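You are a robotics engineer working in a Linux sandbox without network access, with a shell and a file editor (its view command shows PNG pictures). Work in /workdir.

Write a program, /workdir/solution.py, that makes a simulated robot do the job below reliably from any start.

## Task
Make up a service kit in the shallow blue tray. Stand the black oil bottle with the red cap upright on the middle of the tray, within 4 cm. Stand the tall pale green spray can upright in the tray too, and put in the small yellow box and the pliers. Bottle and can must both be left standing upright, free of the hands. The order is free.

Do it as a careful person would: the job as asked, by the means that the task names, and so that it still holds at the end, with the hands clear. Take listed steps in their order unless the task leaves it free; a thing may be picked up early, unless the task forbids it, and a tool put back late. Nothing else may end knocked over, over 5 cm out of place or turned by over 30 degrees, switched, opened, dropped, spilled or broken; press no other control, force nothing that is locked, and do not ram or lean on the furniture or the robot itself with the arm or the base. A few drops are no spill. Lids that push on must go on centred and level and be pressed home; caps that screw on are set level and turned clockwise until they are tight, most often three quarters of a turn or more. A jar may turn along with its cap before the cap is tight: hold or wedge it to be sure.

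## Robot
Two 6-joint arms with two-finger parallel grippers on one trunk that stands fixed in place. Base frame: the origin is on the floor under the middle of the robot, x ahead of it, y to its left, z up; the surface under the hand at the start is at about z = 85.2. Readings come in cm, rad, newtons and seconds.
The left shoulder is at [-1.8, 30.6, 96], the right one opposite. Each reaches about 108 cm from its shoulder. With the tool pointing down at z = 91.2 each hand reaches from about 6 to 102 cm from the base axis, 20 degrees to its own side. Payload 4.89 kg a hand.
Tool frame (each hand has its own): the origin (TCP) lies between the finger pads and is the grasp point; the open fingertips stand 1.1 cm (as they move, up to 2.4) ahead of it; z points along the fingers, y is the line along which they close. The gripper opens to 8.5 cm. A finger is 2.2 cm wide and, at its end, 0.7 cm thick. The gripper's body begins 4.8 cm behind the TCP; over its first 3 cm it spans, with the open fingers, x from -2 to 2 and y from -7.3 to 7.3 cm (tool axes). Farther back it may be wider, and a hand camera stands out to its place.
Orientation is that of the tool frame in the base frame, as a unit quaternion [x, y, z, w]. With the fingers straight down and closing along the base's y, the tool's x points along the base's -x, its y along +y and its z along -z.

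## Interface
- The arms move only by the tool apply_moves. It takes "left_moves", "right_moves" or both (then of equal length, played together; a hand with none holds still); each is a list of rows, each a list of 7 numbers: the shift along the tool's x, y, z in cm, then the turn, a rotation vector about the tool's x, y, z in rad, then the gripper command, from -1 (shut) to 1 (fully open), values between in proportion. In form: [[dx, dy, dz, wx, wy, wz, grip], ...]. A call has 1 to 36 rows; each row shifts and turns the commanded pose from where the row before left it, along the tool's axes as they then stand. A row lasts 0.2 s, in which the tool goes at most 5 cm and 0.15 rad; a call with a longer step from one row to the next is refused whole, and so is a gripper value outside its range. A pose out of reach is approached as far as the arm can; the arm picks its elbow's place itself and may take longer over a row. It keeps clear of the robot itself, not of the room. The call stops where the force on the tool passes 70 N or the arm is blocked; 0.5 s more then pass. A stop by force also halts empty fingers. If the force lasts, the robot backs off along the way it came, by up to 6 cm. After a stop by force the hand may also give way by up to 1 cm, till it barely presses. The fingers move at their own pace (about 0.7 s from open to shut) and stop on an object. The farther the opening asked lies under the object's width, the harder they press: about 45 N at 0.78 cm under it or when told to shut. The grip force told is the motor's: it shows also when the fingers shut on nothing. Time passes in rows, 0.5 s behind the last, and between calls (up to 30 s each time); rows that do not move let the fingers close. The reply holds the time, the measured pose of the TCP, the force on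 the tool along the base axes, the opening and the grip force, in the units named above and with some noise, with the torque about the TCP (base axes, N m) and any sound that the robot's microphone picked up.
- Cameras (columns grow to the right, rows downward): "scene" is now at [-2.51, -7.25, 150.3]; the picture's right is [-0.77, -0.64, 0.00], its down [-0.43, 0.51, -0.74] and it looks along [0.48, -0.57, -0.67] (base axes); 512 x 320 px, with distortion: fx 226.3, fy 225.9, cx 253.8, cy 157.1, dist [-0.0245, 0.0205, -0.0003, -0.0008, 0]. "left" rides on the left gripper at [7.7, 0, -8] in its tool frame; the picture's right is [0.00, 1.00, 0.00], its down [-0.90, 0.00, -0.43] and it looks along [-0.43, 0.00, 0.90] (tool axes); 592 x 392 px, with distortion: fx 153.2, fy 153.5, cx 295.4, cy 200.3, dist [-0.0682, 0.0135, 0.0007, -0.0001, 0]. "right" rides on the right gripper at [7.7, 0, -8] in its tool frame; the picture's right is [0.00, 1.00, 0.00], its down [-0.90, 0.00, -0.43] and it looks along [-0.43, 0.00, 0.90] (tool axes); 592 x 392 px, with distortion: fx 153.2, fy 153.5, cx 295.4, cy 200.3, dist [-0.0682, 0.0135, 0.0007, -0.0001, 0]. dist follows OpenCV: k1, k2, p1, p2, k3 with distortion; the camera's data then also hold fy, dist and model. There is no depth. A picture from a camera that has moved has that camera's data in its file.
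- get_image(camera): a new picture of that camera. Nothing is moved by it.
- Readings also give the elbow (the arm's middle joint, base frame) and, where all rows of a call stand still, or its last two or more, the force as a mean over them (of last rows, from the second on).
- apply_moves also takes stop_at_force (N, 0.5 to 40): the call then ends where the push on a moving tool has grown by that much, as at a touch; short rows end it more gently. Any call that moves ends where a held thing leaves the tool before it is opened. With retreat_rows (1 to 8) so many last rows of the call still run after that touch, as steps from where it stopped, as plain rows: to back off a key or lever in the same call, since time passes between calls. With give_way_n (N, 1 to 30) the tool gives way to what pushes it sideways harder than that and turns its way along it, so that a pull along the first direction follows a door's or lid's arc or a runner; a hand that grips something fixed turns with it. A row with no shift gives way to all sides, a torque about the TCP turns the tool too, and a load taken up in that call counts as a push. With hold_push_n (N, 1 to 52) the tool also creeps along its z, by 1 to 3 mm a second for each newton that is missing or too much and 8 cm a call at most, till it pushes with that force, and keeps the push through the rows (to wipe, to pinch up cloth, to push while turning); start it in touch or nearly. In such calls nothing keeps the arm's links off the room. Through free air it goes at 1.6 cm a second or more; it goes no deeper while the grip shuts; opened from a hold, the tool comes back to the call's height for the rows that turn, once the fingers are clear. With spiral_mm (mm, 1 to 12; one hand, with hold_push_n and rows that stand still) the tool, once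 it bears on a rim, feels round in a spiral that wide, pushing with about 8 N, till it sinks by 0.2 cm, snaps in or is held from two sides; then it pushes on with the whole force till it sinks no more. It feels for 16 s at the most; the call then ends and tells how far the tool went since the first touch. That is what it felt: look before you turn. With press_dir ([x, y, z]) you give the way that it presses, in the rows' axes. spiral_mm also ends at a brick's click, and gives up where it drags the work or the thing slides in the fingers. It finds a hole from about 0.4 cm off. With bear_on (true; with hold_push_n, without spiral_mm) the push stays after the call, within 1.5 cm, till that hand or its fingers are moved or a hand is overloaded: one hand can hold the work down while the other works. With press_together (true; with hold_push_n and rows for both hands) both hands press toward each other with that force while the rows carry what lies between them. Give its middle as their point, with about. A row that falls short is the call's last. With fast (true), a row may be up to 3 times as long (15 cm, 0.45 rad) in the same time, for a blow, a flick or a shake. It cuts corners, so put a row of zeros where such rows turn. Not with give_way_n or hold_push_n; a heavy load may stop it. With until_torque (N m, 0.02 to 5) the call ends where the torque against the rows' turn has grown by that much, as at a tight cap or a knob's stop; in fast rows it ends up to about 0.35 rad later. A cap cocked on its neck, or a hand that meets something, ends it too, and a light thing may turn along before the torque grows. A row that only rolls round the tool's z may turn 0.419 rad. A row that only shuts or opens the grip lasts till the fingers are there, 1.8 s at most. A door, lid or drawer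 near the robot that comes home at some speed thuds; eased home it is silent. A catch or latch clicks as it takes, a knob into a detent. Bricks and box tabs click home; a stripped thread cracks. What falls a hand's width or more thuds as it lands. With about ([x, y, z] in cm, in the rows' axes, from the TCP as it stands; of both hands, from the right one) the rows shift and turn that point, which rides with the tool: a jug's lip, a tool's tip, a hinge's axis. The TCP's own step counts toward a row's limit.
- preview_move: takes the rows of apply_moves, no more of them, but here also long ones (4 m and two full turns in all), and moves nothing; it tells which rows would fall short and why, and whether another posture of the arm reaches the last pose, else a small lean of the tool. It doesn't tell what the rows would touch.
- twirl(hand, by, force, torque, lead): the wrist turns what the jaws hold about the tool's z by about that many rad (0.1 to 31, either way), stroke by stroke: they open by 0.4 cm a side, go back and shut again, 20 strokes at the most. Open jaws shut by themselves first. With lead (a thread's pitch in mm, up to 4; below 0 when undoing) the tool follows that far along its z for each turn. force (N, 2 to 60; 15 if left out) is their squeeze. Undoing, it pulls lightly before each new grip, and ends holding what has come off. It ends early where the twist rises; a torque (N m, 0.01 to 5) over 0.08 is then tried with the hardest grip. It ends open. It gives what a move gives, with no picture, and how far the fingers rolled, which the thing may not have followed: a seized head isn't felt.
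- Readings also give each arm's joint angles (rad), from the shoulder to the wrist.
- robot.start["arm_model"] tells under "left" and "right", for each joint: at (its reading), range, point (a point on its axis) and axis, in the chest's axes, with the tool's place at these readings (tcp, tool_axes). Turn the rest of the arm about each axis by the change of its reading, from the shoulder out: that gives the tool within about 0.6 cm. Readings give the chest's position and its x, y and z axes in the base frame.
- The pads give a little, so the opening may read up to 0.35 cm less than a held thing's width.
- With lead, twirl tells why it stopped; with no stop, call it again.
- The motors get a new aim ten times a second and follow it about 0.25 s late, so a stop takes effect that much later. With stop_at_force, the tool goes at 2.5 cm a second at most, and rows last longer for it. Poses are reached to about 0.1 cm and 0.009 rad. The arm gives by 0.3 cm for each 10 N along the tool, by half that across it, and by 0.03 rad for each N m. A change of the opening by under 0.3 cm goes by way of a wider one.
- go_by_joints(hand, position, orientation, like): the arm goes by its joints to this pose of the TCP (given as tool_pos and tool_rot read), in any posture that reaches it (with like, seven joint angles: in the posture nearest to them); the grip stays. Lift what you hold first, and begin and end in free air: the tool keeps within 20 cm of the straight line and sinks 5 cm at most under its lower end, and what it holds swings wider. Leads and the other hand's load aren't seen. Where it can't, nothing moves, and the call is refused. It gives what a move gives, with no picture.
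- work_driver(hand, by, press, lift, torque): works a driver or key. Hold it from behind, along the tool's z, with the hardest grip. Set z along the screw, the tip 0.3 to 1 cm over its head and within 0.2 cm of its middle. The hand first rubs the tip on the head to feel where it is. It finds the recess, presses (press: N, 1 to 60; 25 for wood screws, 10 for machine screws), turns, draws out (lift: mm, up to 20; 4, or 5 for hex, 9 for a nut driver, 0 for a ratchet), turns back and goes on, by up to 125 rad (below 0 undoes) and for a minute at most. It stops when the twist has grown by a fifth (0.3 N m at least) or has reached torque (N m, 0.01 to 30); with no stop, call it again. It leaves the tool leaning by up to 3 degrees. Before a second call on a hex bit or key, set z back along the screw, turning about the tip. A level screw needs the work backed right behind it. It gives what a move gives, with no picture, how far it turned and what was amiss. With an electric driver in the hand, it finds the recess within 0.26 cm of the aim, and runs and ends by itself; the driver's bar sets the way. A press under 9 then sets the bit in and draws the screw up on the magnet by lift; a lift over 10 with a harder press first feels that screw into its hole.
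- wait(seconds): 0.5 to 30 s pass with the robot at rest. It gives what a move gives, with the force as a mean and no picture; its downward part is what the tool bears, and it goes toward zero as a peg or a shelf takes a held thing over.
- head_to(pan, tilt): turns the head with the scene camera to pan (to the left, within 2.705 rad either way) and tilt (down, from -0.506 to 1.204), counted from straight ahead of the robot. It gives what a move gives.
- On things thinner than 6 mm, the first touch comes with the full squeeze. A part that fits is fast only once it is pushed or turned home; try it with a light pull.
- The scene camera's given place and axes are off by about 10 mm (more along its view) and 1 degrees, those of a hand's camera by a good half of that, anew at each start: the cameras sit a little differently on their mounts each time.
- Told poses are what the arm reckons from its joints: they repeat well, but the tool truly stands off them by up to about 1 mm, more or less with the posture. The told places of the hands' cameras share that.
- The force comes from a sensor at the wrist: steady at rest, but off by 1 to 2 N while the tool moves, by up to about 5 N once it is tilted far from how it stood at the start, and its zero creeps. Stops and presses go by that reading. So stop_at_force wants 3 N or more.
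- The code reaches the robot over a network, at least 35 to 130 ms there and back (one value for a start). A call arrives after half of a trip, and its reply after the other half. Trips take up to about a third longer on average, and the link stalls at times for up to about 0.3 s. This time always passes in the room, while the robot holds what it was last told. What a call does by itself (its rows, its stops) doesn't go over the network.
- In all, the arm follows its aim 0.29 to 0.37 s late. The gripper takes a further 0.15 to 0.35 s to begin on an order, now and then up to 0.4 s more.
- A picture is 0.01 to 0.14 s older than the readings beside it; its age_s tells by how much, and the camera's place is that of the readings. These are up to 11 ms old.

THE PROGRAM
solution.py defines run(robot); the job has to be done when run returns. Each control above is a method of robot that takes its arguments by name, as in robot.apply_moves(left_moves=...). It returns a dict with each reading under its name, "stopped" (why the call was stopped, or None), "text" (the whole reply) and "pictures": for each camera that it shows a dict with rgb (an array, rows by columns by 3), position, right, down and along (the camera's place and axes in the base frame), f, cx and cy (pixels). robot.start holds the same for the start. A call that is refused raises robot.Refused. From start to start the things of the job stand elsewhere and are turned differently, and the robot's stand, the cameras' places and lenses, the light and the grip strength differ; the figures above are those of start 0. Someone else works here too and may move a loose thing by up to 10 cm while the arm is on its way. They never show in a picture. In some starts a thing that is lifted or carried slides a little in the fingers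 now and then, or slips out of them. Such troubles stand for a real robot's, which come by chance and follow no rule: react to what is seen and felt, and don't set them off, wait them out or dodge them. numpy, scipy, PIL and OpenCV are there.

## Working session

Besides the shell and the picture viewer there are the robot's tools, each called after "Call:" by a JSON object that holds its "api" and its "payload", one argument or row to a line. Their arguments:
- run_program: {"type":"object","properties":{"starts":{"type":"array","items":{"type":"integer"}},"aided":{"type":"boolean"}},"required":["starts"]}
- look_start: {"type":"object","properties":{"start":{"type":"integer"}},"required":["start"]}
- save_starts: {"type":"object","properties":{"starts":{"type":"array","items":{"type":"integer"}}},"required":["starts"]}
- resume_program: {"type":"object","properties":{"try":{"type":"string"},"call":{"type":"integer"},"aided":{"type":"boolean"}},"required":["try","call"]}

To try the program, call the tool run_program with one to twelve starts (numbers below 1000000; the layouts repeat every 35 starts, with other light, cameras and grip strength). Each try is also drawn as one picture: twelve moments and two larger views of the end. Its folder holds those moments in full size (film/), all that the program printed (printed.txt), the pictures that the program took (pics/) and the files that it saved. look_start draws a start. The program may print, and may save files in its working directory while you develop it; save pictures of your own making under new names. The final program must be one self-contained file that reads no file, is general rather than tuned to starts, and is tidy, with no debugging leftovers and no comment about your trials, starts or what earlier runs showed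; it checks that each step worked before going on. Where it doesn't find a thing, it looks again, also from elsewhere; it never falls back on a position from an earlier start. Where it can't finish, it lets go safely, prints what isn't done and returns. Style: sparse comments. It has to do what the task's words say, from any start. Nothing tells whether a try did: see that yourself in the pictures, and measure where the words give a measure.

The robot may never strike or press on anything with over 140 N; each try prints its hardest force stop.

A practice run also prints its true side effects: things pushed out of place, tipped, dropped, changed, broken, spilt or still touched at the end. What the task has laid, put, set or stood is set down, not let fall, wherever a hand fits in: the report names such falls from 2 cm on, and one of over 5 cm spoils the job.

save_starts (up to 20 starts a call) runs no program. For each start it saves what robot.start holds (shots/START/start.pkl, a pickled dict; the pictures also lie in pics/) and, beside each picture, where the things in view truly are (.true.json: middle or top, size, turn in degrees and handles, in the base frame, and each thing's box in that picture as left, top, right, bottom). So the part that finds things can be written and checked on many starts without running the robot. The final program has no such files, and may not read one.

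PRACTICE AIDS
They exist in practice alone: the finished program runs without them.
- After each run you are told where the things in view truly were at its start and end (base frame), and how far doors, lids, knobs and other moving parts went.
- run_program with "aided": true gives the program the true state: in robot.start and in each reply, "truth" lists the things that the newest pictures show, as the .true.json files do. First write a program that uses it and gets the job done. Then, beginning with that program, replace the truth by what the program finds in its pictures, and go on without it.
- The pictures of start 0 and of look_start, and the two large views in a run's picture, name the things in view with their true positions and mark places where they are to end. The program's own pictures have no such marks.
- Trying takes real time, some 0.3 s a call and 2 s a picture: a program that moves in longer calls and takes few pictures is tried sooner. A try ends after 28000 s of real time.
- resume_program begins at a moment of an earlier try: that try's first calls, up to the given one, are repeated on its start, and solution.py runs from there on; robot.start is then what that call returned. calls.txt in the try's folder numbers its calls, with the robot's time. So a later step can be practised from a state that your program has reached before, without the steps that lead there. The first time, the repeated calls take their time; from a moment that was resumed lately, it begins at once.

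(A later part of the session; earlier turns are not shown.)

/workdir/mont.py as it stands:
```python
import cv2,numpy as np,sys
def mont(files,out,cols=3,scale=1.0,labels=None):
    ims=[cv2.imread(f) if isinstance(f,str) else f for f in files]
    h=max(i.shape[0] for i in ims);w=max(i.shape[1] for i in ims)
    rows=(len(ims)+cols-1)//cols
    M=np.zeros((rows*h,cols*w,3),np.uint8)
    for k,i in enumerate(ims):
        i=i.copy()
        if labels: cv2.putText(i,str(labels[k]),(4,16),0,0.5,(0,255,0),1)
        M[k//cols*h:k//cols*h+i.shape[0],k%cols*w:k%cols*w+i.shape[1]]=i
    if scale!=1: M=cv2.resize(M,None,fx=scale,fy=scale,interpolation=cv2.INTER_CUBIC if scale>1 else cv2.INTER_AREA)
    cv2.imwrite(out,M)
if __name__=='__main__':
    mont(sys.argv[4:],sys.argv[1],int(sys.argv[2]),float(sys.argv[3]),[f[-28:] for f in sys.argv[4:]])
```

View /workdir/v/a.png

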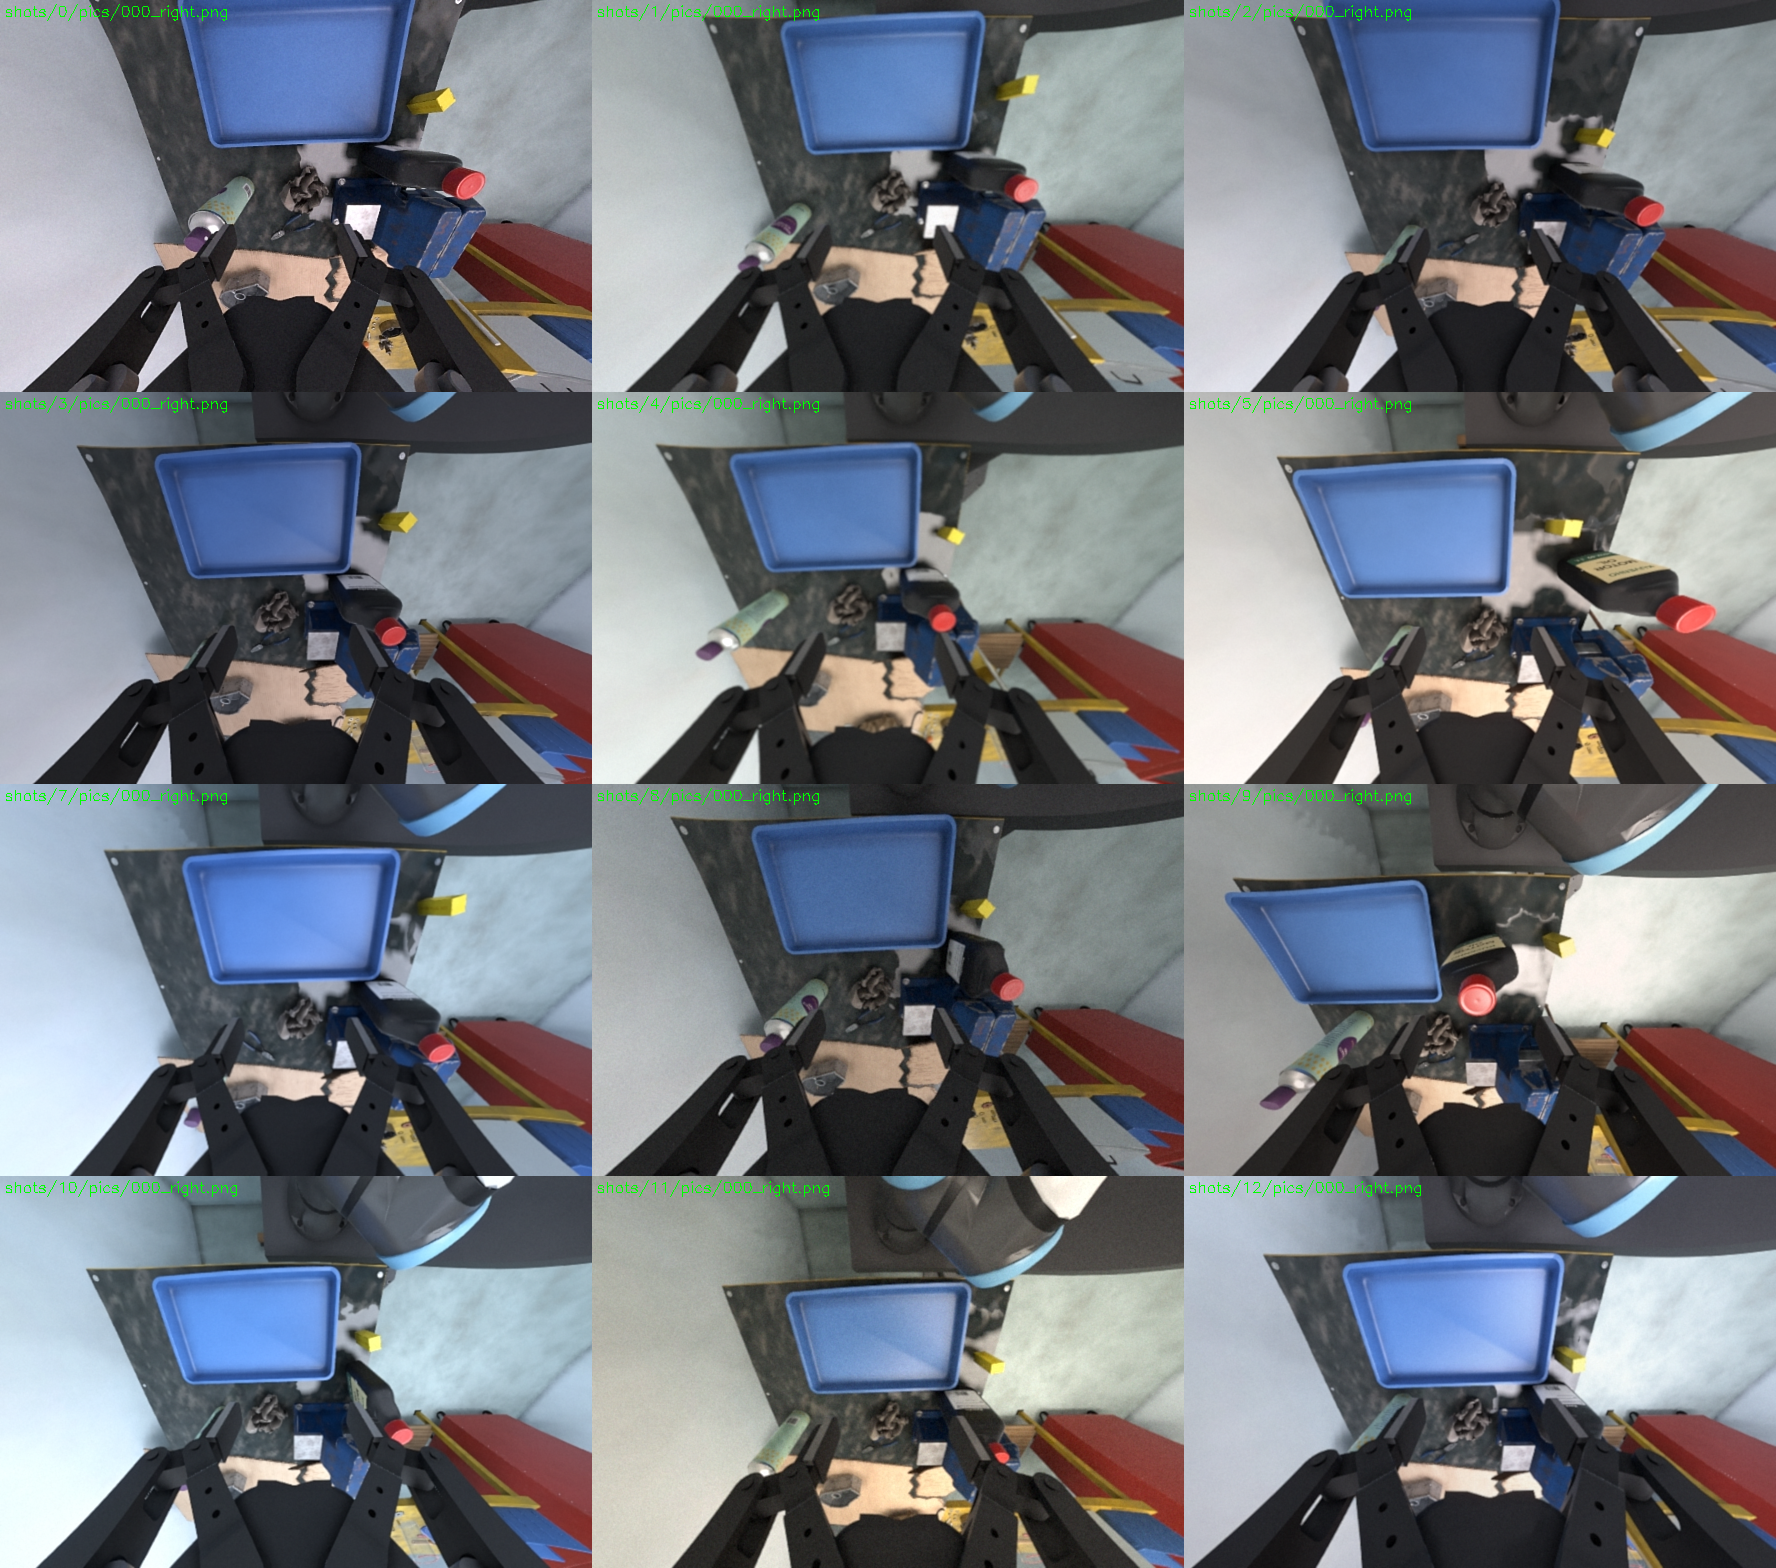

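View /workdir/v/b.png

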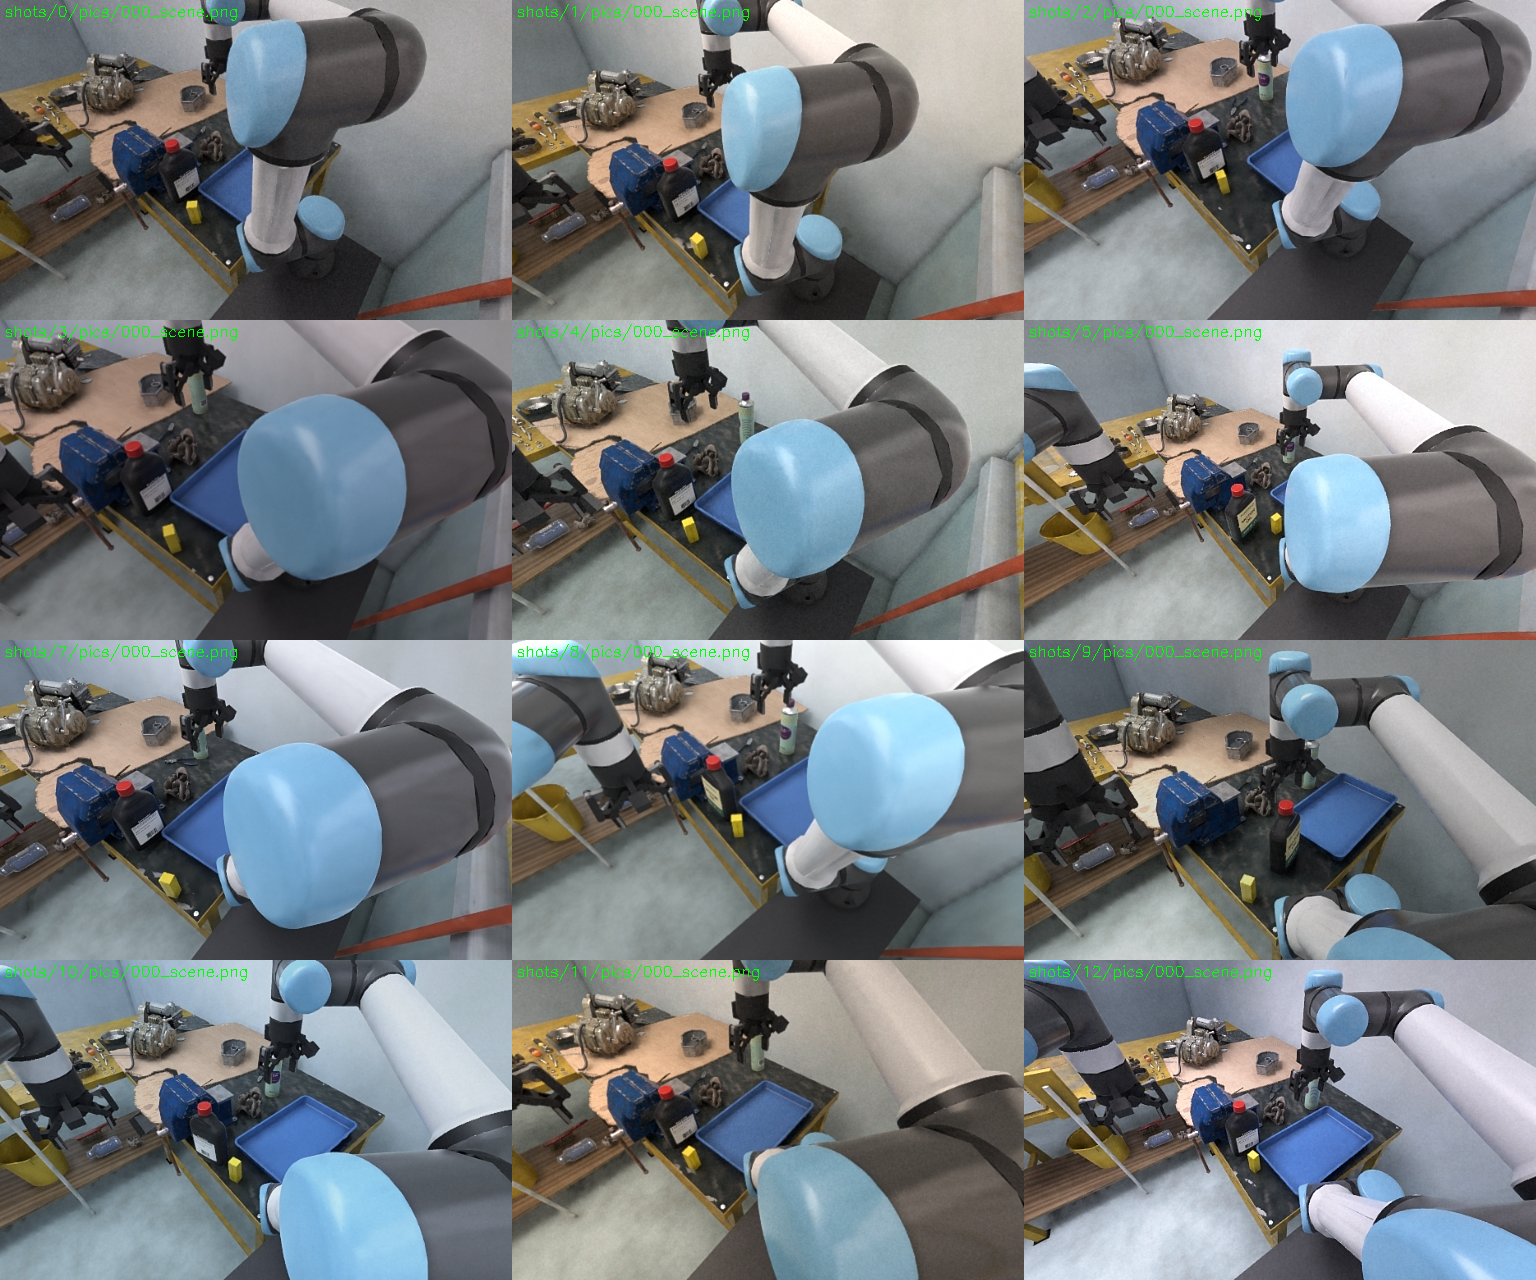

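View /workdir/v/c.png

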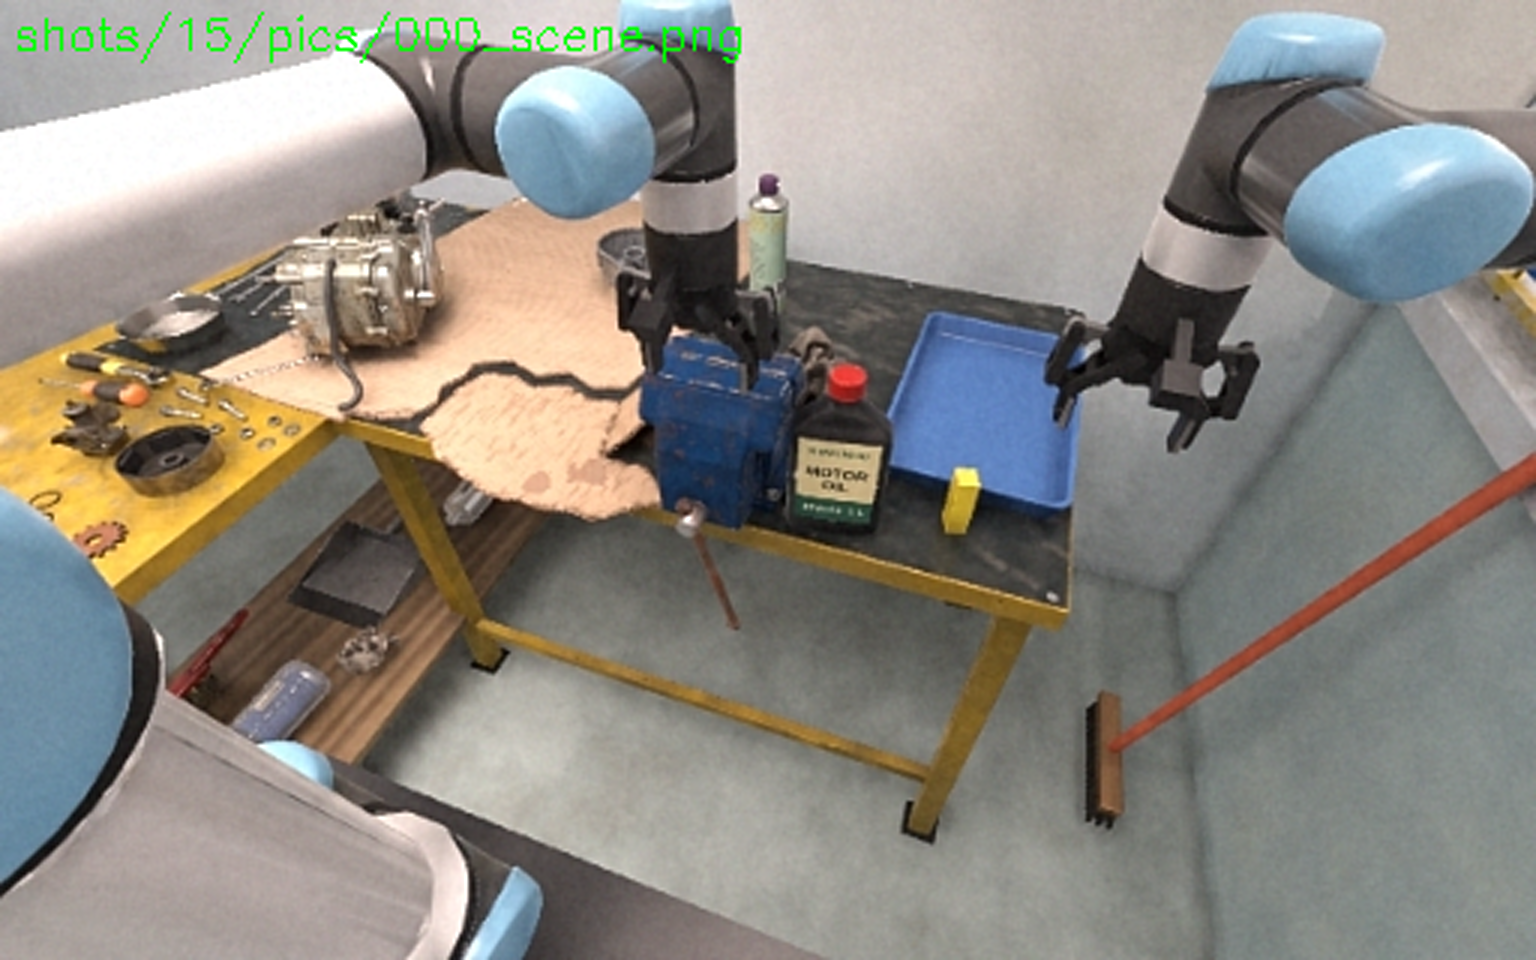

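```bash
mkdir -p /workdir/dev && cd /workdir && cat > dev/base0.py <<'E'
import time, pickle
import numpy as np, cv2
from scipy.spatial.transform import Rotation as Rot

def tool_rot(yaw, tilt=0.0):
    # yaw: heading of tool +x when pointing down; tilt>0 swings fingers toward +x (camera side up)
    R0 = np.array([[1,0,0],[0,-1,0],[0,0,-1.]])
    return Rot.from_euler('z', yaw).as_matrix() @ R0 @ Rot.from_euler('y', tilt).as_matrix()

class X:
    def __init__(s, robot):
        s.r = robot; s.last = dict(robot.start); s.grip = {'left':1.0,'right':1.0}; s.shots=[]
    def upd(s, rep):
        s.last.update({k:v for k,v in rep.items() if k!='pictures'}); return rep
    def pose(s,h):
        return np.array(s.last[h+'_tool_pos'],float), Rot.from_quat(s.last[h+'_tool_rot']).as_matrix()
    def move(s,h,p,R=None,step=4.0,rstep=0.13,grip=None,**kw):
        if grip is not None: s.grip[h]=grip
        p0,R0=s.pose(h); p=np.array(p,float)
        if R is None: R=R0
        w=Rot.from_matrix(R0.T@R).as_rotvec()
        n=int(max(1,np.ceil(np.linalg.norm(p-p0)/step),np.ceil(np.linalg.norm(w)/rstep)))
        rows=[];Rc=R0
        for i in range(n):
            rows.append([*map(float,Rc.T@(p-p0)/n),*map(float,w/n),s.grip[h]])
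            Rc=Rc@Rot.from_rotvec(w/n).as_matrix()
        for i in range(0,n,36):
            t=time.time()
            rep=s.upd(s.r.apply_moves(**{h+'_moves':rows[i:i+36]},**kw))
            if rep['stopped']: break
        print('move',h,np.round(p,2),'->',rep[h+'_tool_pos'],'F',rep[h+'_ft_force'],'M',rep[h+'_moment'],'op',rep[h+'_opening'],rep[h+'_grip_force'],'q',rep[h+'_joint angles'],'t',rep['time_s'],rep['stopped'],'real %.1f'%(time.time()-t))
        return rep
    def setgrip(s,h,g):
        s.grip[h]=g
        rep=s.upd(s.r.apply_moves(**{h+'_moves':[[0,0,0,0,0,0,g]]}))
        print('grip',g,rep[h+'_tool_pos'],rep[h+'_opening'],rep[h+'_grip_force'],rep[h+'_ft_force'],rep['time_s'])
        return rep
    def shot(s,c,tag=''):
        t=time.time()
        rep=s.r.get_image(camera=c)
        d=dict(rep['pictures'][c]); d['tag']=tag; d['cam']=c
        if c!='scene': d['pose']=s.pose(c); d['opening']=s.last[c+'_opening']
        d['truth']=rep.get('truth')
        s.shots.append(d); print('shot',len(s.shots)-1,c,tag,'real %.1f'%(time.time()-t))
        return rep
    def save(s): pickle.dump(s.shots,open('shots.pkl','wb'))
    def truth(s):
        t=s.r.start['truth']
        t=t['things'] if isinstance(t,dict) and 'things' in t else t
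        return {x['name']:x for x in t}
E
cat > dev/e1.py <<'E'
def run(robot):
    x=X(robot); h='right'
    print(type(robot.start['truth']), str(robot.start['truth'])[:300])
    T=x.truth()
    rep=x.move(h,[50,-54,128],tool_rot(np.pi))
    print(rep['text']); print(rep.keys(), type(rep['pictures']), list(rep['pictures'].keys()))
    rep=x.shot(h,'a'); print(rep['text'],rep.keys())
    print(robot.preview_move(right_moves=[[-80,0,0,0,0,0,1]]))
    x.move(h,[62,-54,128]); x.shot(h,'b')
    x.move(h,[74,-54,125]); x.shot(h,'c')
    x.move(h,[76,-55,110]); x.shot(h,'pl110')
    x.move(h,[76,-55,110],tool_rot(np.pi*0.5)); x.shot(h,'pl110 y')
    x.move(h,[74,-55,100],tool_rot(np.pi*0.5)); x.shot(h,'pl100')
    x.move(h,[73,-55,92],tool_rot(np.pi*0.5)); x.shot(h,'pl92')
    x.move(h,[73,-55,125])
    x.move(h,[50,-50,125],tool_rot(np.pi))
    # side looks
    x.move(h,[40,-52,125],tool_rot(np.pi))
    x.move(h,[40,-52,118],tool_rot(np.pi*1.5,-0.5)); x.shot(h,'side1')
    x.move(h,[40,-44,104],tool_rot(np.pi*1.5,-0.7)); x.shot(h,'side2')
    x.move(h,[42,-52,125],tool_rot(np.pi))
    x.move(h,[42,-55,118],tool_rot(np.pi*0.75,-0.5)); x.shot(h,'side3')
    x.move(h,[49,-59,104],tool_rot(np.pi*0.75,-0.9)); x.shot(h,'side4')
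    x.move(h,[44,-55,122],tool_rot(np.pi*0.75,-0.5))
    x.move(h,[50,-40,122],tool_rot(np.pi))
    x.move(h,[50,-31,116],tool_rot(np.pi*1.5)); x.shot(h,'overcap')
    x.move(h,[50,-31,106.4],step=2,stop_at_force=10); x.shot(h,'atcap')
    x.setgrip(h,-1); x.shot(h,'capgrip')
    x.move(h,[50,-31,108],step=0.5)
    print(x.upd(robot.wait(seconds=1))['text'])
    x.move(h,[50,-31,113],step=1); x.shot(h,'lifted'); x.shot('scene','lifted')
    x.move(h,[34,-53.3,113],step=2)
    print(x.upd(robot.wait(seconds=1))['text'])
    x.move(h,[34,-53.3,108],step=2)
    print(x.move(h,[34,-53.3,105.5],step=0.2,stop_at_force=5)['text'])
    x.setgrip(h,1)
    x.move(h,[34,-53.3,125],step=3); x.shot(h,'end')
    x.save()
E
cat dev/base0.py dev/e1.py > solution.py
```

```text
(no output)
```

Call:
{"api": "run_program", "payload": {
  "starts": [0],
  "aided": true
}}

```text
start 0: the program ran to its end; ended at 66 s after 47 calls; force stops 0; side effects: none; picture: runs/004_start0/film.png
truly, at the start (base frame, cm): motor oil bottle middle [50.0, -31.0, 96.3], turned 90.0 degrees; blue tray top [34.0, -53.3, 85.6], turned 92.0 degrees; parts cleaner can middle [58.5, -68.5, 95.7], turned -33.0 degrees; yellow spark plug box middle [38.2, -25.9, 89.4], turned -43.0 degrees; blue parts tray middle [34.0, -53.3, 87.1], turned 92.0 degrees; blue pliers middle [73.0, -55.0, 85.7], turned -180.0 degrees; spray button middle [58.5, -68.5, 107.6], slid to -0.0 (shut 0.0, open 0.3); lid middle [50.0, -31.0, 106.7], turned 90.0 degrees; oily rag middle [59.1, -51.2, 89.5], turned 130.0 degrees; sliding vice jaw middle [63.0, -24.3, 96.0], slid to 0.8 (shut 0.0, open 8.0); pliers handle middle [71.4, -56.7, 85.7], turned to -0.0 degrees (shut 0.0, open 32.0); vice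 handle middle [61.6, -15.0, 86.3], turned to 576.0 degrees (shut 0.0, open 5760.0)
truly, at the end (base frame, cm): motor oil bottle middle [27.7, -53.3, 96.7], turned 87.0 degrees; blue tray top [34.5, -54.1, 85.6], turned 92.0 degrees; parts cleaner can middle [58.5, -68.5, 95.7], turned -33.0 degrees; yellow spark plug box middle [38.2, -25.9, 89.4], turned -43.0 degrees; blue parts tray middle [34.5, -54.1, 87.1], turned 92.0 degrees; blue pliers middle [73.0, -55.0, 85.7], turned -180.0 degrees; lid middle [27.7, -53.3, 107.1], turned 87.0 degrees; spray button middle [58.5, -68.5, 107.6], slid to -0.0 (shut 0.0, open 0.3); sliding vice jaw middle [63.0, -24.3, 96.0], slid to 0.8 (shut 0.0, open 8.0); vice handle middle [61.6, -15.0, 86.3], turned to 576.0 degrees (shut 0.0, open 5760.0); oily rag middle [59.1, -51.2, 89.5], turned 130.0 degrees
truly, parts that move: spray button slides from 0 (shut) to 3 (open) mm: -0 at the start, -0 to -0 on the way, -0 at the end; sliding vice jaw slides from 0 (shut) to 80 (open) mm: 8 at the start, 8 to 8 on the way, 8 at the end; pliers handle turns from 0 (shut) to 32 (open) degrees: -0 at the start, -0 to -0 on the way, -0 at the end; vice handle turns from 0 (shut) to 5760 (open) degrees: 576 at the start, 576 to 576 on the way, 576 at the end
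0.0
left_joint angles: [0.604, 0.25, 0.0, 1.199, 1.45, 1.569, 0.604]
left_elbow: [14.29, 35.41, 137.18]
right_tool_pos: [34.02, -53.21, 113.13]
right_tool_rot: [0.708, -0.706, 0.001, -0.002]
right_ft_force: [0.6, 0.3, -6.4]
right_mean force: [0.37, 0.37, -6.18]
right_moment: [-0.06, 0.08, 0.01]
right_opening: 3.96
right_grip_force: 41.9
right_joint angles: [-0.843, -0.543, 0.0, 1.986, 1.445, 1.567, -2.417]
right_elbow: [-8.11, -25.1, 132.39]
chest position: [0.01, -0.02, 96.0]
chest axes: [[1.0, 0.0, -0.0001], [0.0, 1.0, 0.0001], [0.0001, -0.0001, 1.0]]
head pan, tilt: [-0.873, 0.737]
hardest press of base, trunk or arm so far: 83 N
stops so far: 1
move right [ 34.  -53.3 108. ] -> [34.0, -53.31, 108.02] F [-0.1, 0.1, -6.0] M [-0.04, -0.03, 0.0] op 3.96 42.5 q [-0.848, -0.552, 0.0, 2.121, 1.571, 1.567, -2.423] t 60.1 None real 3.6
move right [ 34.  -53.3 105.5] -> [33.95, -53.28, 106.94] F [-0.1, -0.5, -5.7] M [0.06, -0.02, 0.02] op 3.96 41.7 q [-0.848, -0.552, 0.0, 2.149, 1.599, 1.567, -2.423] t 62.4 stopped in row 8 (right hand): the force on the tool changed by as much as was asked; the commanded pose now lies on the row's line, as far along as the tool got real 3.8
time_s: 62.4
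left_tool_pos: [47.31, -2.83, 117.68]
left_tool_rot: [0.0, 1.0, 0.0, 0.0]
left_ft_force: [-0.6, 0.5, 0.4]
left_moment: [-0.05, -0.1, -0.02]
left_opening: 8.52
left_grip_force: 0.1
left_joint angles: [0.604, 0.25, 0.0, 1.199, 1.45, 1.569, 0.604]
left_elbow: [14.29, 35.41, 137.18]
right_tool_pos: [33.95, -53.28, 106.94]
right_tool_rot: [0.708, -0.706, 0.001, -0.002]
right_ft_force: [-0.1, -0.5, -5.7]
right_moment: [0.06, -0.02, 0.02]
right_opening: 3.96
right_grip_force: 41.7
right_joint angles: [-0.848, -0.552, 0.0, 2.149, 1.599, 1.567, -2.423]
right_elbow: [-8.22, -24.9, 132.2]
right joints allow a turn about the tool's z of: [5.411, -0.524]
chest position: [0.01, -0.02, 96.0]
chest axes: [[1.0, 0.0, -0.0001], [0.0, 1.0, 0.0001], [0.0001, -0.0001, 1.0]]
head pan, tilt: [-0.873, 0.737]
hardest press of base, trunk or arm so far: 83 N
stops so far: 1
stopped in row 8 (right hand): the force on the tool changed by as much as was asked; the commanded pose now lies on the row's line, as far along as the tool got
grip 1 [34.0, -53.27, 106.92] 8.52 0.3 [-0.2, 0.1, 0.0] 64.0
move right [ 34.  -53.3 125. ] -> [33.97, -53.22, 124.99] F [-0.1, 0.5, -0.5] M [-0.08, -0.03, -0.01] op 8.52 0.1 q [-0.846, -0.468, 0.0, 1.639, 1.171, 1.567, -2.421] t 66.2 None real 3.3
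shot 16 right end real 1.2
```

```bash
cd /workdir; ls runs/004_start0 runs/004_start0/pics | head -80; cut -c1-330 runs/004_start0/printed.txt | head -120
```

```text
runs/004_start0:
calls.txt
film
film.png
pics
printed.txt
shots.pkl
solution.py

runs/004_start0/pics:
000_left.json
000_left.png
000_right.json
000_right.png
000_scene.json
000_scene.png
002_right.json
002_right.png
005_right.json
005_right.png
008_right.json
008_right.png
010_right.json
010_right.png
013_right.json
013_right.png
015_right.json
015_right.png
017_right.json
017_right.png
024_right.json
024_right.png
026_right.json
026_right.png
030_right.json
030_right.png
032_right.json
032_right.png
038_right.json
038_right.png
040_right.json
040_right.png
043_right.json
043_right.png
048_right.json
048_right.png
049_scene.json
049_scene.png
058_right.json
058_right.png
<class 'list'> [{'name': 'motor oil bottle', 'centre': [50.0, -31.0, 96.3], 'size': [11.7, 5.8, 22.3], 'yaw': 90.0, 'tilt': 0, 'foot_top_z': [85.2, 107.5]}, {'name': 'blue tray', 'top': [34.0, -53.3, 85.6], 'size': [38.0, 23.0], 'yaw': 92.0}, {'name': 'parts cleaner can', 'centre': [58.5, -68.5, 95.7], 'size': [6.
move right [ 50. -54. 128.] -> [49.97, -54.06, 128.03] F [0.1, 0.1, -0.7] M [-0.02, 0.0, -0.02] op 8.52 0.0 q [-0.567, -0.077, 0.0, 1.288, 1.216, 1.569, -0.567] t 1.5 None real 1.4
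time_s: 1.5
left_tool_pos: [47.31, -2.8, 117.68]
left_tool_rot: [0.0, 1.0, 0.0, 0.0]
left_ft_force: [0.3, -0.1, 0.7]
left_moment: [0.01, 0.04, 0.0]
left_opening: 8.52
left_grip_force: 0.1
left_joint angles: [0.604, 0.25, 0.0, 1.199, 1.45, 1.571, 0.604]
left_elbow: [14.29, 35.41, 137.18]
right_tool_pos: [49.97, -54.06, 128.03]
right_tool_rot: [-0.001, 1.0, -0.001, 0.003]
right_ft_force: [0.1, 0.1, -0.7]
right_moment: [-0.02, 0.0, -0.02]
right_opening: 8.52
right_grip_force: 0.0
right_joint angles: [-0.567, -0.077, 0.0, 1.288, 1.216, 1.569, -0.567]
right_elbow: [3.6, -39.7, 138.41]
right joints allow a turn about the tool's z of: [3.491, -2.443]
chest position: [-0.01, -0.02, 96.01]
chest axes: [[1.0, 0.0, -0.0001], [0.0, 1.0, 0.0], [0.0001, 0.0, 1.0]]
head pan, tilt: [-0.873, 0.737]
dict_keys(['stopped', 'text', 'time_s', 'left_tool_pos', 'left_tool_rot', 'left_ft_force', 'left_moment', 'left_opening', 'left_grip_force', 'left_joint angles', 'left_elbow', 'right_tool_pos', 'right_tool_rot', 'right_ft_force', 'right_moment', 'right_opening', 'right_grip_force', 'right_joint angles', 'right_elbow', "right joi
shot 0 right a real 1.1
taken dict_keys(['stopped', 'text', 'taken', 'truth', 'pictures'])
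{'stopped': None, 'text': 'right hand would fall short: row 1 (row 1: joint 3 at its end (1 is at the shoulder); short by 54.1 cm and 0.0 rad; no clear posture reaches the last pose from here)', 'right hand would fall short': 'row 1 (row 1: joint 3 at its end (1 is at the shoulder); short by 54.1 cm and 0.0 rad; no clear posture
move right [ 62. -54. 128.] -> [62.08, -53.96, 127.86] F [0.1, 0.3, 0.0] M [-0.05, -0.01, 0.0] op 8.52 0.1 q [-0.447, 0.222, 0.0, 0.967, 1.189, 1.571, -0.447] t 3.3 None real 1.8
shot 1 right b real 1.1
move right [ 74. -54. 125.] -> [73.93, -53.98, 125.09] F [-0.2, 0.4, 0.3] M [-0.06, -0.05, 0.0] op 8.52 0.1 q [-0.37, 0.555, 0.0, 0.564, 1.121, 1.571, -0.372] t 5.0 None real 1.9
shot 2 right c real 1.5
move right [ 76. -55. 110.] -> [75.96, -55.11, 110.01] F [0.3, 0.1, 0.2] M [-0.02, 0.02, 0.01] op 8.52 0.1 q [-0.375, 0.508, 0.0, 1.035, 1.545, 1.569, -0.375] t 6.7 None real 1.4
shot 3 right pl110 real 1.3
move right [ 76. -55. 110.] -> [76.11, -55.0, 110.0] F [-0.1, -0.1, 0.1] M [0.01, -0.03, 0.0] op 8.52 0.0 q [-0.372, 0.513, 0.0, 1.028, 1.539, 1.573, 1.204] t 10.2 None real 2.7
shot 4 right pl110 y real 1.4
move right [ 74. -55. 100.] -> [73.9, -55.05, 100.08] F [0.3, 0.1, 0.4] M [-0.02, 0.04, 0.01] op 8.52 0.0 q [-0.384, 0.487, 0.0, 1.323, 1.806, 1.571, 1.182] t 11.7 None real 1.1
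shot 5 right pl100 real 1.0
move right [ 73. -55.  92.] -> [73.06, -54.93, 91.91] F [0.0, 0.2, 0.7] M [-0.03, -0.02, 0.02] op 8.52 0.0 q [-0.387, 0.529, 0.0, 1.48, 2.011, 1.569, 1.185] t 13.2 None real 1.2
shot 6 right pl92 real 1.0
move right [ 73. -55. 125.] -> [72.99, -55.02, 125.07] F [0.1, 0.2, -0.1] M [-0.02, 0.0, 0.0] op 8.52 0.0 q [-0.389, 0.522, 0.0, 0.618, 1.145, 1.571, 1.183] t 15.9 None real 2.5
move right [ 50. -50. 125.] -> [49.99, -50.05, 125.05] F [0.4, 0.3, 0.4] M [-0.04, 0.03, 0.0] op 8.52 0.1 q [-0.487, -0.117, 0.0, 1.403, 1.286, 1.567, -0.49] t 19.4 None real 3.1
move right [ 40. -52. 125.] -> [39.93, -51.98, 125.02] F [0.4, 0.2, 0.1] M [-0.02, 0.06, 0.0] op 8.52 0.1 q [-0.672, -0.339, 0.0, 1.567, 1.227, 1.573, -0.667] t 20.8 None real 1.1
move right [ 40. -52. 118.] -> [39.98, -51.76, 120.38] F [-0.4, -0.1, 0.7] M [-0.08, -0.04, -0.06] op 8.52 0.2 q [-0.888, -0.328, 0.0, 1.67, 1.121, 1.286, -1.988] t 23.6 stopped in row 11 (right hand): the arm was blocked (upper arm on something outside); the commanded pose is now the measured one real 2.6
shot 7 right side1 real 1.5
move right [ 40. -44. 104.] -> [40.05, -44.07, 103.95] F [-1.9, -0.9, 0.7] M [-0.1, -0.2, -0.23] op 8.52 0.1 q [-0.838, -0.251, 0.0, 2.066, 1.255, 1.122, -2.534] t 25.4 None real 1.7
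shot 8 right side2 real 1.1
move right [ 42. -52. 125.] -> [42.05, -52.02, 125.03] F [0.0, 0.3, -0.6] M [-0.07, -0.02, -0.01] op 8.52 0.0 q [-0.637, -0.291, 0.0, 1.538, 1.248, 1.573, -0.641] t 28.9 None real 3.9
move right [ 42. -55. 118.] -> [42.03, -54.97, 118.02] F [1.8, 2.4, -0.4] M [-0.22, 0.2, -0.17] op 8.52 0.1 q [-0.667, -0.576, 0.0, 2.073, 1.998, 1.625, 0.106] t 31.4 None real 3.6
shot 9 right side3 real 1.1
move right [ 49. -59. 104.] -> [48.99, -59.03, 103.95] F [2.2, 4.9, -0.9] M [-0.33, 0.13, -0.49] op 8.52 0.0 q [-0.588, -0.206, 0.0, 2.513, 3.197, 1.726, 0.122] t 33.3 None real 1.6
shot 10 right side4 real 1.1
move right [ 44. -55. 122.] -> [43.88, -54.95, 122.03] F [1.8, 2.2, -0.5] M [-0.21, 0.19, -0.16] op 8.52 0.1 q [-0.62, -0.51, 0.0, 1.943, 1.927, 1.651, 0.143] t 35.2 None real 1.5
move right [ 50. -40. 122.] -> [50.08, -40.0, 121.99] F [0.3, -0.2, -0.2] M [0.03, 0.02, 0.01] op 8.52 0.2 q [-0.264, -0.148, 0.0, 1.51, 1.361, 1.571, -0.262] t 37.6 None real 2.3
move right [ 50. -31. 116.] -> [50.0, -30.97, 116.03] F [-0.1, -0.3, 0.1] M [0.05, -0.04, 0.0] op 8.52 0.0 q [-0.056, -0.14, 0.0, 1.656, 1.52, 1.569, -1.63] t 41.0 None real 2.6
shot 11 right overcap real 1.4
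move right [ 50.  -31.  106.4] -> [49.95, -31.01, 106.36] F [-0.1, 0.3, 0.6] M [-0.05, -0.04, 0.01] op 8.52 0.0 q [-0.058, -0.124, 0.0, 1.89, 1.77, 1.569, -1.63] t 45.7 None real 3.5
shot 12 right atcap real 1.2
grip -1 [49.95, -31.01, 106.37] 4.0 44.8 [0.7, 0.2, 0.0] 48.0
shot 13 right capgrip real 1.5
move right [ 50. -31. 108.] -> [49.97, -31.04, 108.0] F [0.3, 0.7, -6.4] M [-0.11, 0.02, -0.02] op 4.0 44.5 q [-0.058, -0.131, 0.0, 1.854, 1.726, 1.567, -1.632] t 49.7 None real 3.8
time_s: 51.4
left_tool_pos: [47.31, -2.82, 117.68]
left_tool_rot: [0.0, 1.0, 0.0, 0.0]
left_ft_force: [0.1, -0.4, 0.5]
left_mean force: [0.24, -0.09, 0.54]
left_moment: [0.03, 0.02, -0.03]
left_opening: 8.52
left_grip_force: 0.1
left_joint angles: [0.604, 0.25, 0.0, 1.199, 1.45, 1.569, 0.604]
left_elbow: [14.29, 35.41, 137.18]
right_tool_pos: [49.99, -31.04, 107.98]
right_tool_rot: [0.708, -0.706, 0.001, -0.002]
right_ft_force: [0.0, 0.2, -6.3]
right_mean force: [0.06, 0.36, -6.42]
right_moment: [-0.05, -0.01, 0.0]
right_opening: 4.0
right_grip_force: 44.8
right_joint angles: [-0.058, -0.131, 0.0, 1.854, 1.726, 1.567, -1.632]
right_elbow: [0.49, -41.0, 138.1]
chest position: [0.01, -0.02, 96.0]
chest axes: [[1.0, 0.0, -0.0001], [0.0, 1.0, 0.0001], [0.0001, -0.0001, 1.0]]
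head pan, tilt: [-0.873, 0.737]
hardest press of base, trunk or arm so far: 83 N
stops so far: 1
move right [ 50. -31. 113.] -> [50.04, -31.07, 113.02] F [0.4, 0.2, -6.2] M [-0.04, 0.05, 0.0] op 4.0 45.0 q [-0.058, -0.14, 0.0, 1.733, 1.597, 1.567, -1.632] t 53.3 None real 3.5
shot 14 right lifted real 1.6
shot 15 scene lifted real 1.1
move right [ 34.  -53.3 113. ] -> [34.0, -53.21, 113.14] F [0.5, 0.4, -6.0] M [-0.06, 0.06, 0.01] op 3.96 41.8 q [-0.845, -0.543, 0.0, 1.986, 1.445, 1.567, -2.419] t 57.2 None real 6.8
time_s: 58.8
left_tool_pos: [47.31, -2.82, 117.68]
left_tool_rot: [0.0, 1.0, 0.0, 0.0]
left_ft_force: [-0.1, -0.3, 0.4]
left_mean force: [-0.2, 0.01, 0.5]
left_moment: [0.04, -0.02, -0.01]
left_opening: 8.52
left_grip_force: 0.0
left_joint angles: [0.604, 0.25, 0.0, 1.199, 1.45, 1.569, 0.604]
left_elbow: [14.29, 35.41, 137.18]
right_tool_pos: [34.02, -53.21, 113.13]
right_tool_rot: [0.708, -0.706, 0.001, -0.002]
right_ft_force: [0.6, 0.3, -6.4]
right_mean force: [0.37, 0.37, -6.18]
right_moment: [-0.06, 0.08, 0.01]
right_opening: 3.96
right_grip_force: 41.9
right_joint angles: [-0.843, -0.543, 0.0, 1.986, 1.445, 1.567, -2.417]
right_elbow: [-8.11, -25.1, 132.39]
chest position: [0.01, -0.02, 96.0]
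chest axes: [[1.0, 0.0, -0.0001], [0.0, 1.0, 0.0001], [0.0001, -0.0001, 1.0]]
head pan, tilt: [-0.873, 0.737]
hardest press of base, trunk or arm so far: 83 N
stops so far: 1
move right [ 34.  -53.3 108. ] -> [34.0, -53.31, 108.02] F [-0.1, 0.1, -6.0] M [-0.04, -0.03, 0.0] op 3.96 42.5 q [-0.848, -0.552, 0.0, 2.121, 1.571, 1.567, -2.423] t 60.1 None real 3.6
move right [ 34.  -53.3 105.5] -> [33.95, -53.28, 106.94] F [-0.1, -0.5, -5.7] M [0.06, -0.02, 0.02] op 3.96 41.7 q [-0.848, -0.552, 0.0, 2.149, 1.599, 1.567, -2.423] t 62.4 stopped in row 8 (right hand): the force on the tool changed by as much as was asked; the commanded pose now lies on the row's line, as far along as the too
time_s: 62.4
left_tool_pos: [47.31, -2.83, 117.68]
left_tool_rot: [0.0, 1.0, 0.0, 0.0]
left_ft_force: [-0.6, 0.5, 0.4]
left_moment: [-0.05, -0.1, -0.02]
left_opening: 8.52
```

View /workdir/runs/004_start0/film.png

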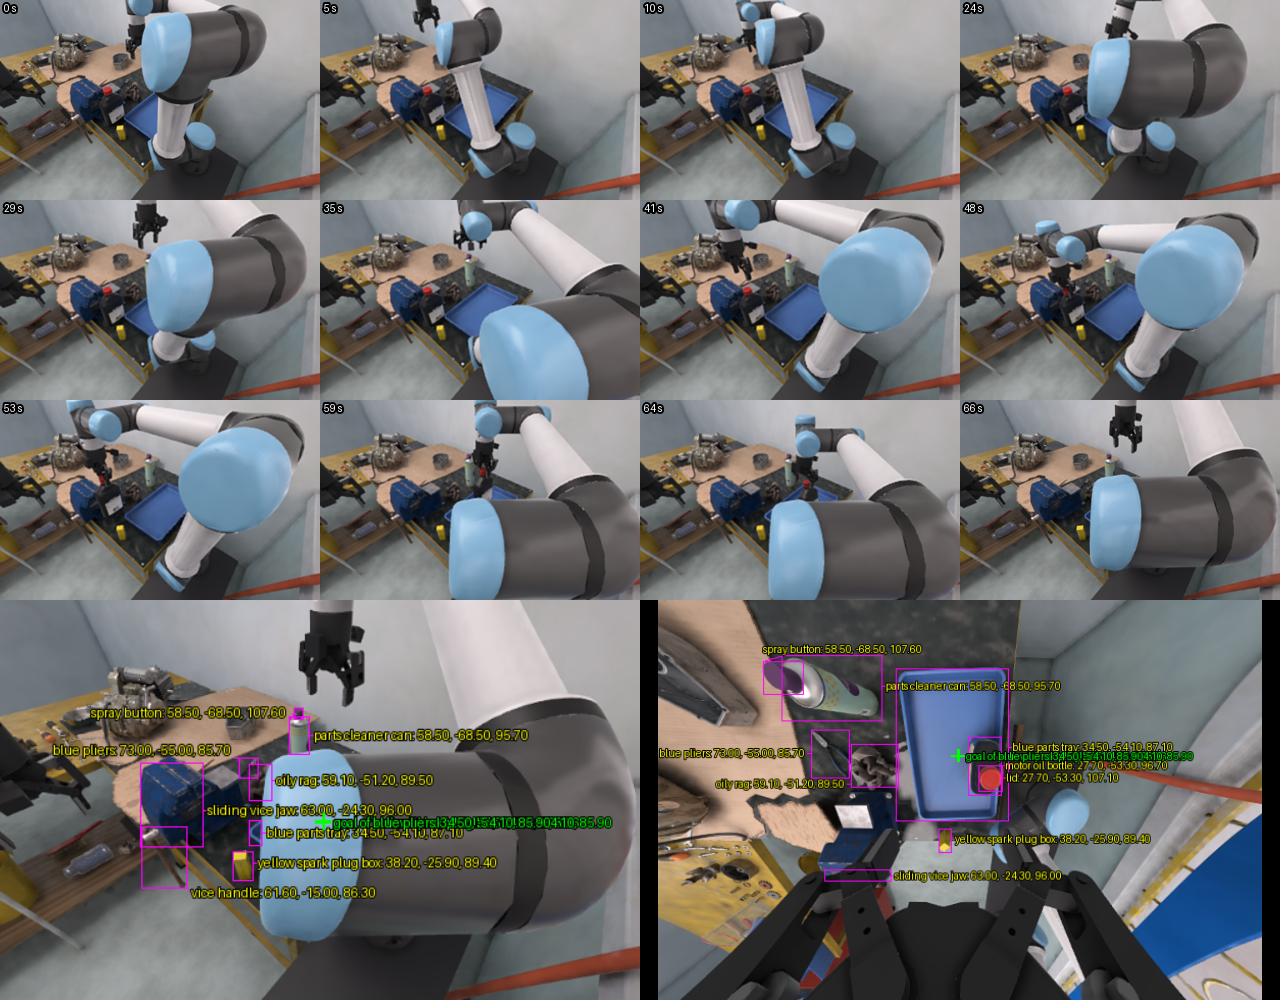

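```bash
cd /workdir; cat runs/004_start0/calls.txt | cut -c1-200 | tail -22; ls runs/004_start0/film; python3 - <<'E'
import pickle,cv2
from mont import mont
S=pickle.load(open('runs/004_start0/shots.pkl','rb'))
for i,s in enumerate(S):
    print(i,s['tag'],[(t['name'],t.get('centre'),t.get('yaw')) for t in s['truth'] if t['name'] in('motor oil bottle','blue parts tray')])
mont([s['rgb'][...,::-1] for s in S[:9]],'v/a.png',3,1,[s['tag'] for s in S[:9]])
mont([s['rgb'][...,::-1] for s in S[9:]],'v/b.png',3,1,[s['tag'] for s in S[9:]])
E
```

```text
26 33.3 s apply_moves
27 33.5 s get_image
28 35.2 s apply_moves
29 37.6 s apply_moves
30 41.0 s apply_moves
31 41.1 s get_image
32 45.7 s apply_moves
33 45.8 s get_image
34 48.0 s apply_moves
35 48.2 s get_image
36 49.7 s apply_moves
37 51.4 s wait
38 53.3 s apply_moves
39 53.5 s get_image
40 53.6 s get_image
41 57.2 s apply_moves
42 58.8 s wait
43 60.1 s apply_moves
44 62.4 s apply_moves
45 64.0 s apply_moves
46 66.2 s apply_moves
47 66.4 s get_image
00_0s.png
01_5s.png
02_10s.png
03_24s.png
04_29s.png
05_35s.png
06_41s.png
07_48s.png
08_53s.png
09_59s.png
10_64s.png
11_66s.png
0 a [('motor oil bottle', [50.0, -31.0, 96.3], 90.0), ('blue parts tray', [34.0, -53.3, 87.1], 92.0)]
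1 b [('motor oil bottle', [50.0, -31.0, 96.3], 90.0), ('blue parts tray', [34.0, -53.3, 87.1], 92.0)]
2 c [('motor oil bottle', [50.0, -31.0, 96.3], 90.0), ('blue parts tray', [34.0, -53.3, 87.1], 92.0)]
3 pl110 [('motor oil bottle', [50.0, -31.0, 96.3], 90.0), ('blue parts tray', [34.0, -53.3, 87.1], 92.0)]
4 pl110 y [('motor oil bottle', [50.0, -31.0, 96.3], 90.0), ('blue parts tray', [34.0, -53.3, 87.1], 92.0)]
5 pl100 [('motor oil bottle', [50.0, -31.0, 96.3], 90.0), ('blue parts tray', [34.0, -53.3, 87.1], 92.0)]
6 pl92 [('motor oil bottle', [50.0, -31.0, 96.3], 90.0), ('blue parts tray', [34.0, -53.3, 87.1], 92.0)]
7 side1 [('motor oil bottle', [50.0, -31.0, 96.3], 90.0), ('blue parts tray', [34.4, -54.1, 87.1], 92.0)]
8 side2 [('motor oil bottle', [50.0, -31.0, 96.3], 90.0), ('blue parts tray', [34.5, -54.1, 87.1], 92.0)]
9 side3 [('motor oil bottle', [50.0, -31.0, 96.3], 90.0), ('blue parts tray', [34.5, -54.1, 87.1], 92.0)]
10 side4 [('motor oil bottle', [50.0, -31.0, 96.3], 90.0), ('blue parts tray', [34.5, -54.1, 87.1], 92.0)]
11 overcap [('motor oil bottle', [50.0, -31.0, 96.3], 90.0), ('blue parts tray', [34.5, -54.1, 87.1], 92.0)]
12 atcap [('motor oil bottle', [50.0, -31.0, 96.3], 90.0), ('blue parts tray', [34.5, -54.1, 87.1], 92.0)]
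13 capgrip [('motor oil bottle', [50.0, -31.0, 96.4], 90.0), ('blue parts tray', [34.5, -54.1, 87.1], 92.0)]
14 lifted [('motor oil bottle', [50.1, -31.0, 103.0], 90.0), ('blue parts tray', [34.5, -54.1, 87.1], 92.0)]
15 lifted [('motor oil bottle', [50.1, -31.0, 103.0], 90.0), ('blue parts tray', [34.5, -54.1, 87.1], 92.0)]
16 end [('motor oil bottle', [27.7, -53.3, 96.7], 87.0), ('blue parts tray', [34.5, -54.1, 87.1], 92.0)]
```

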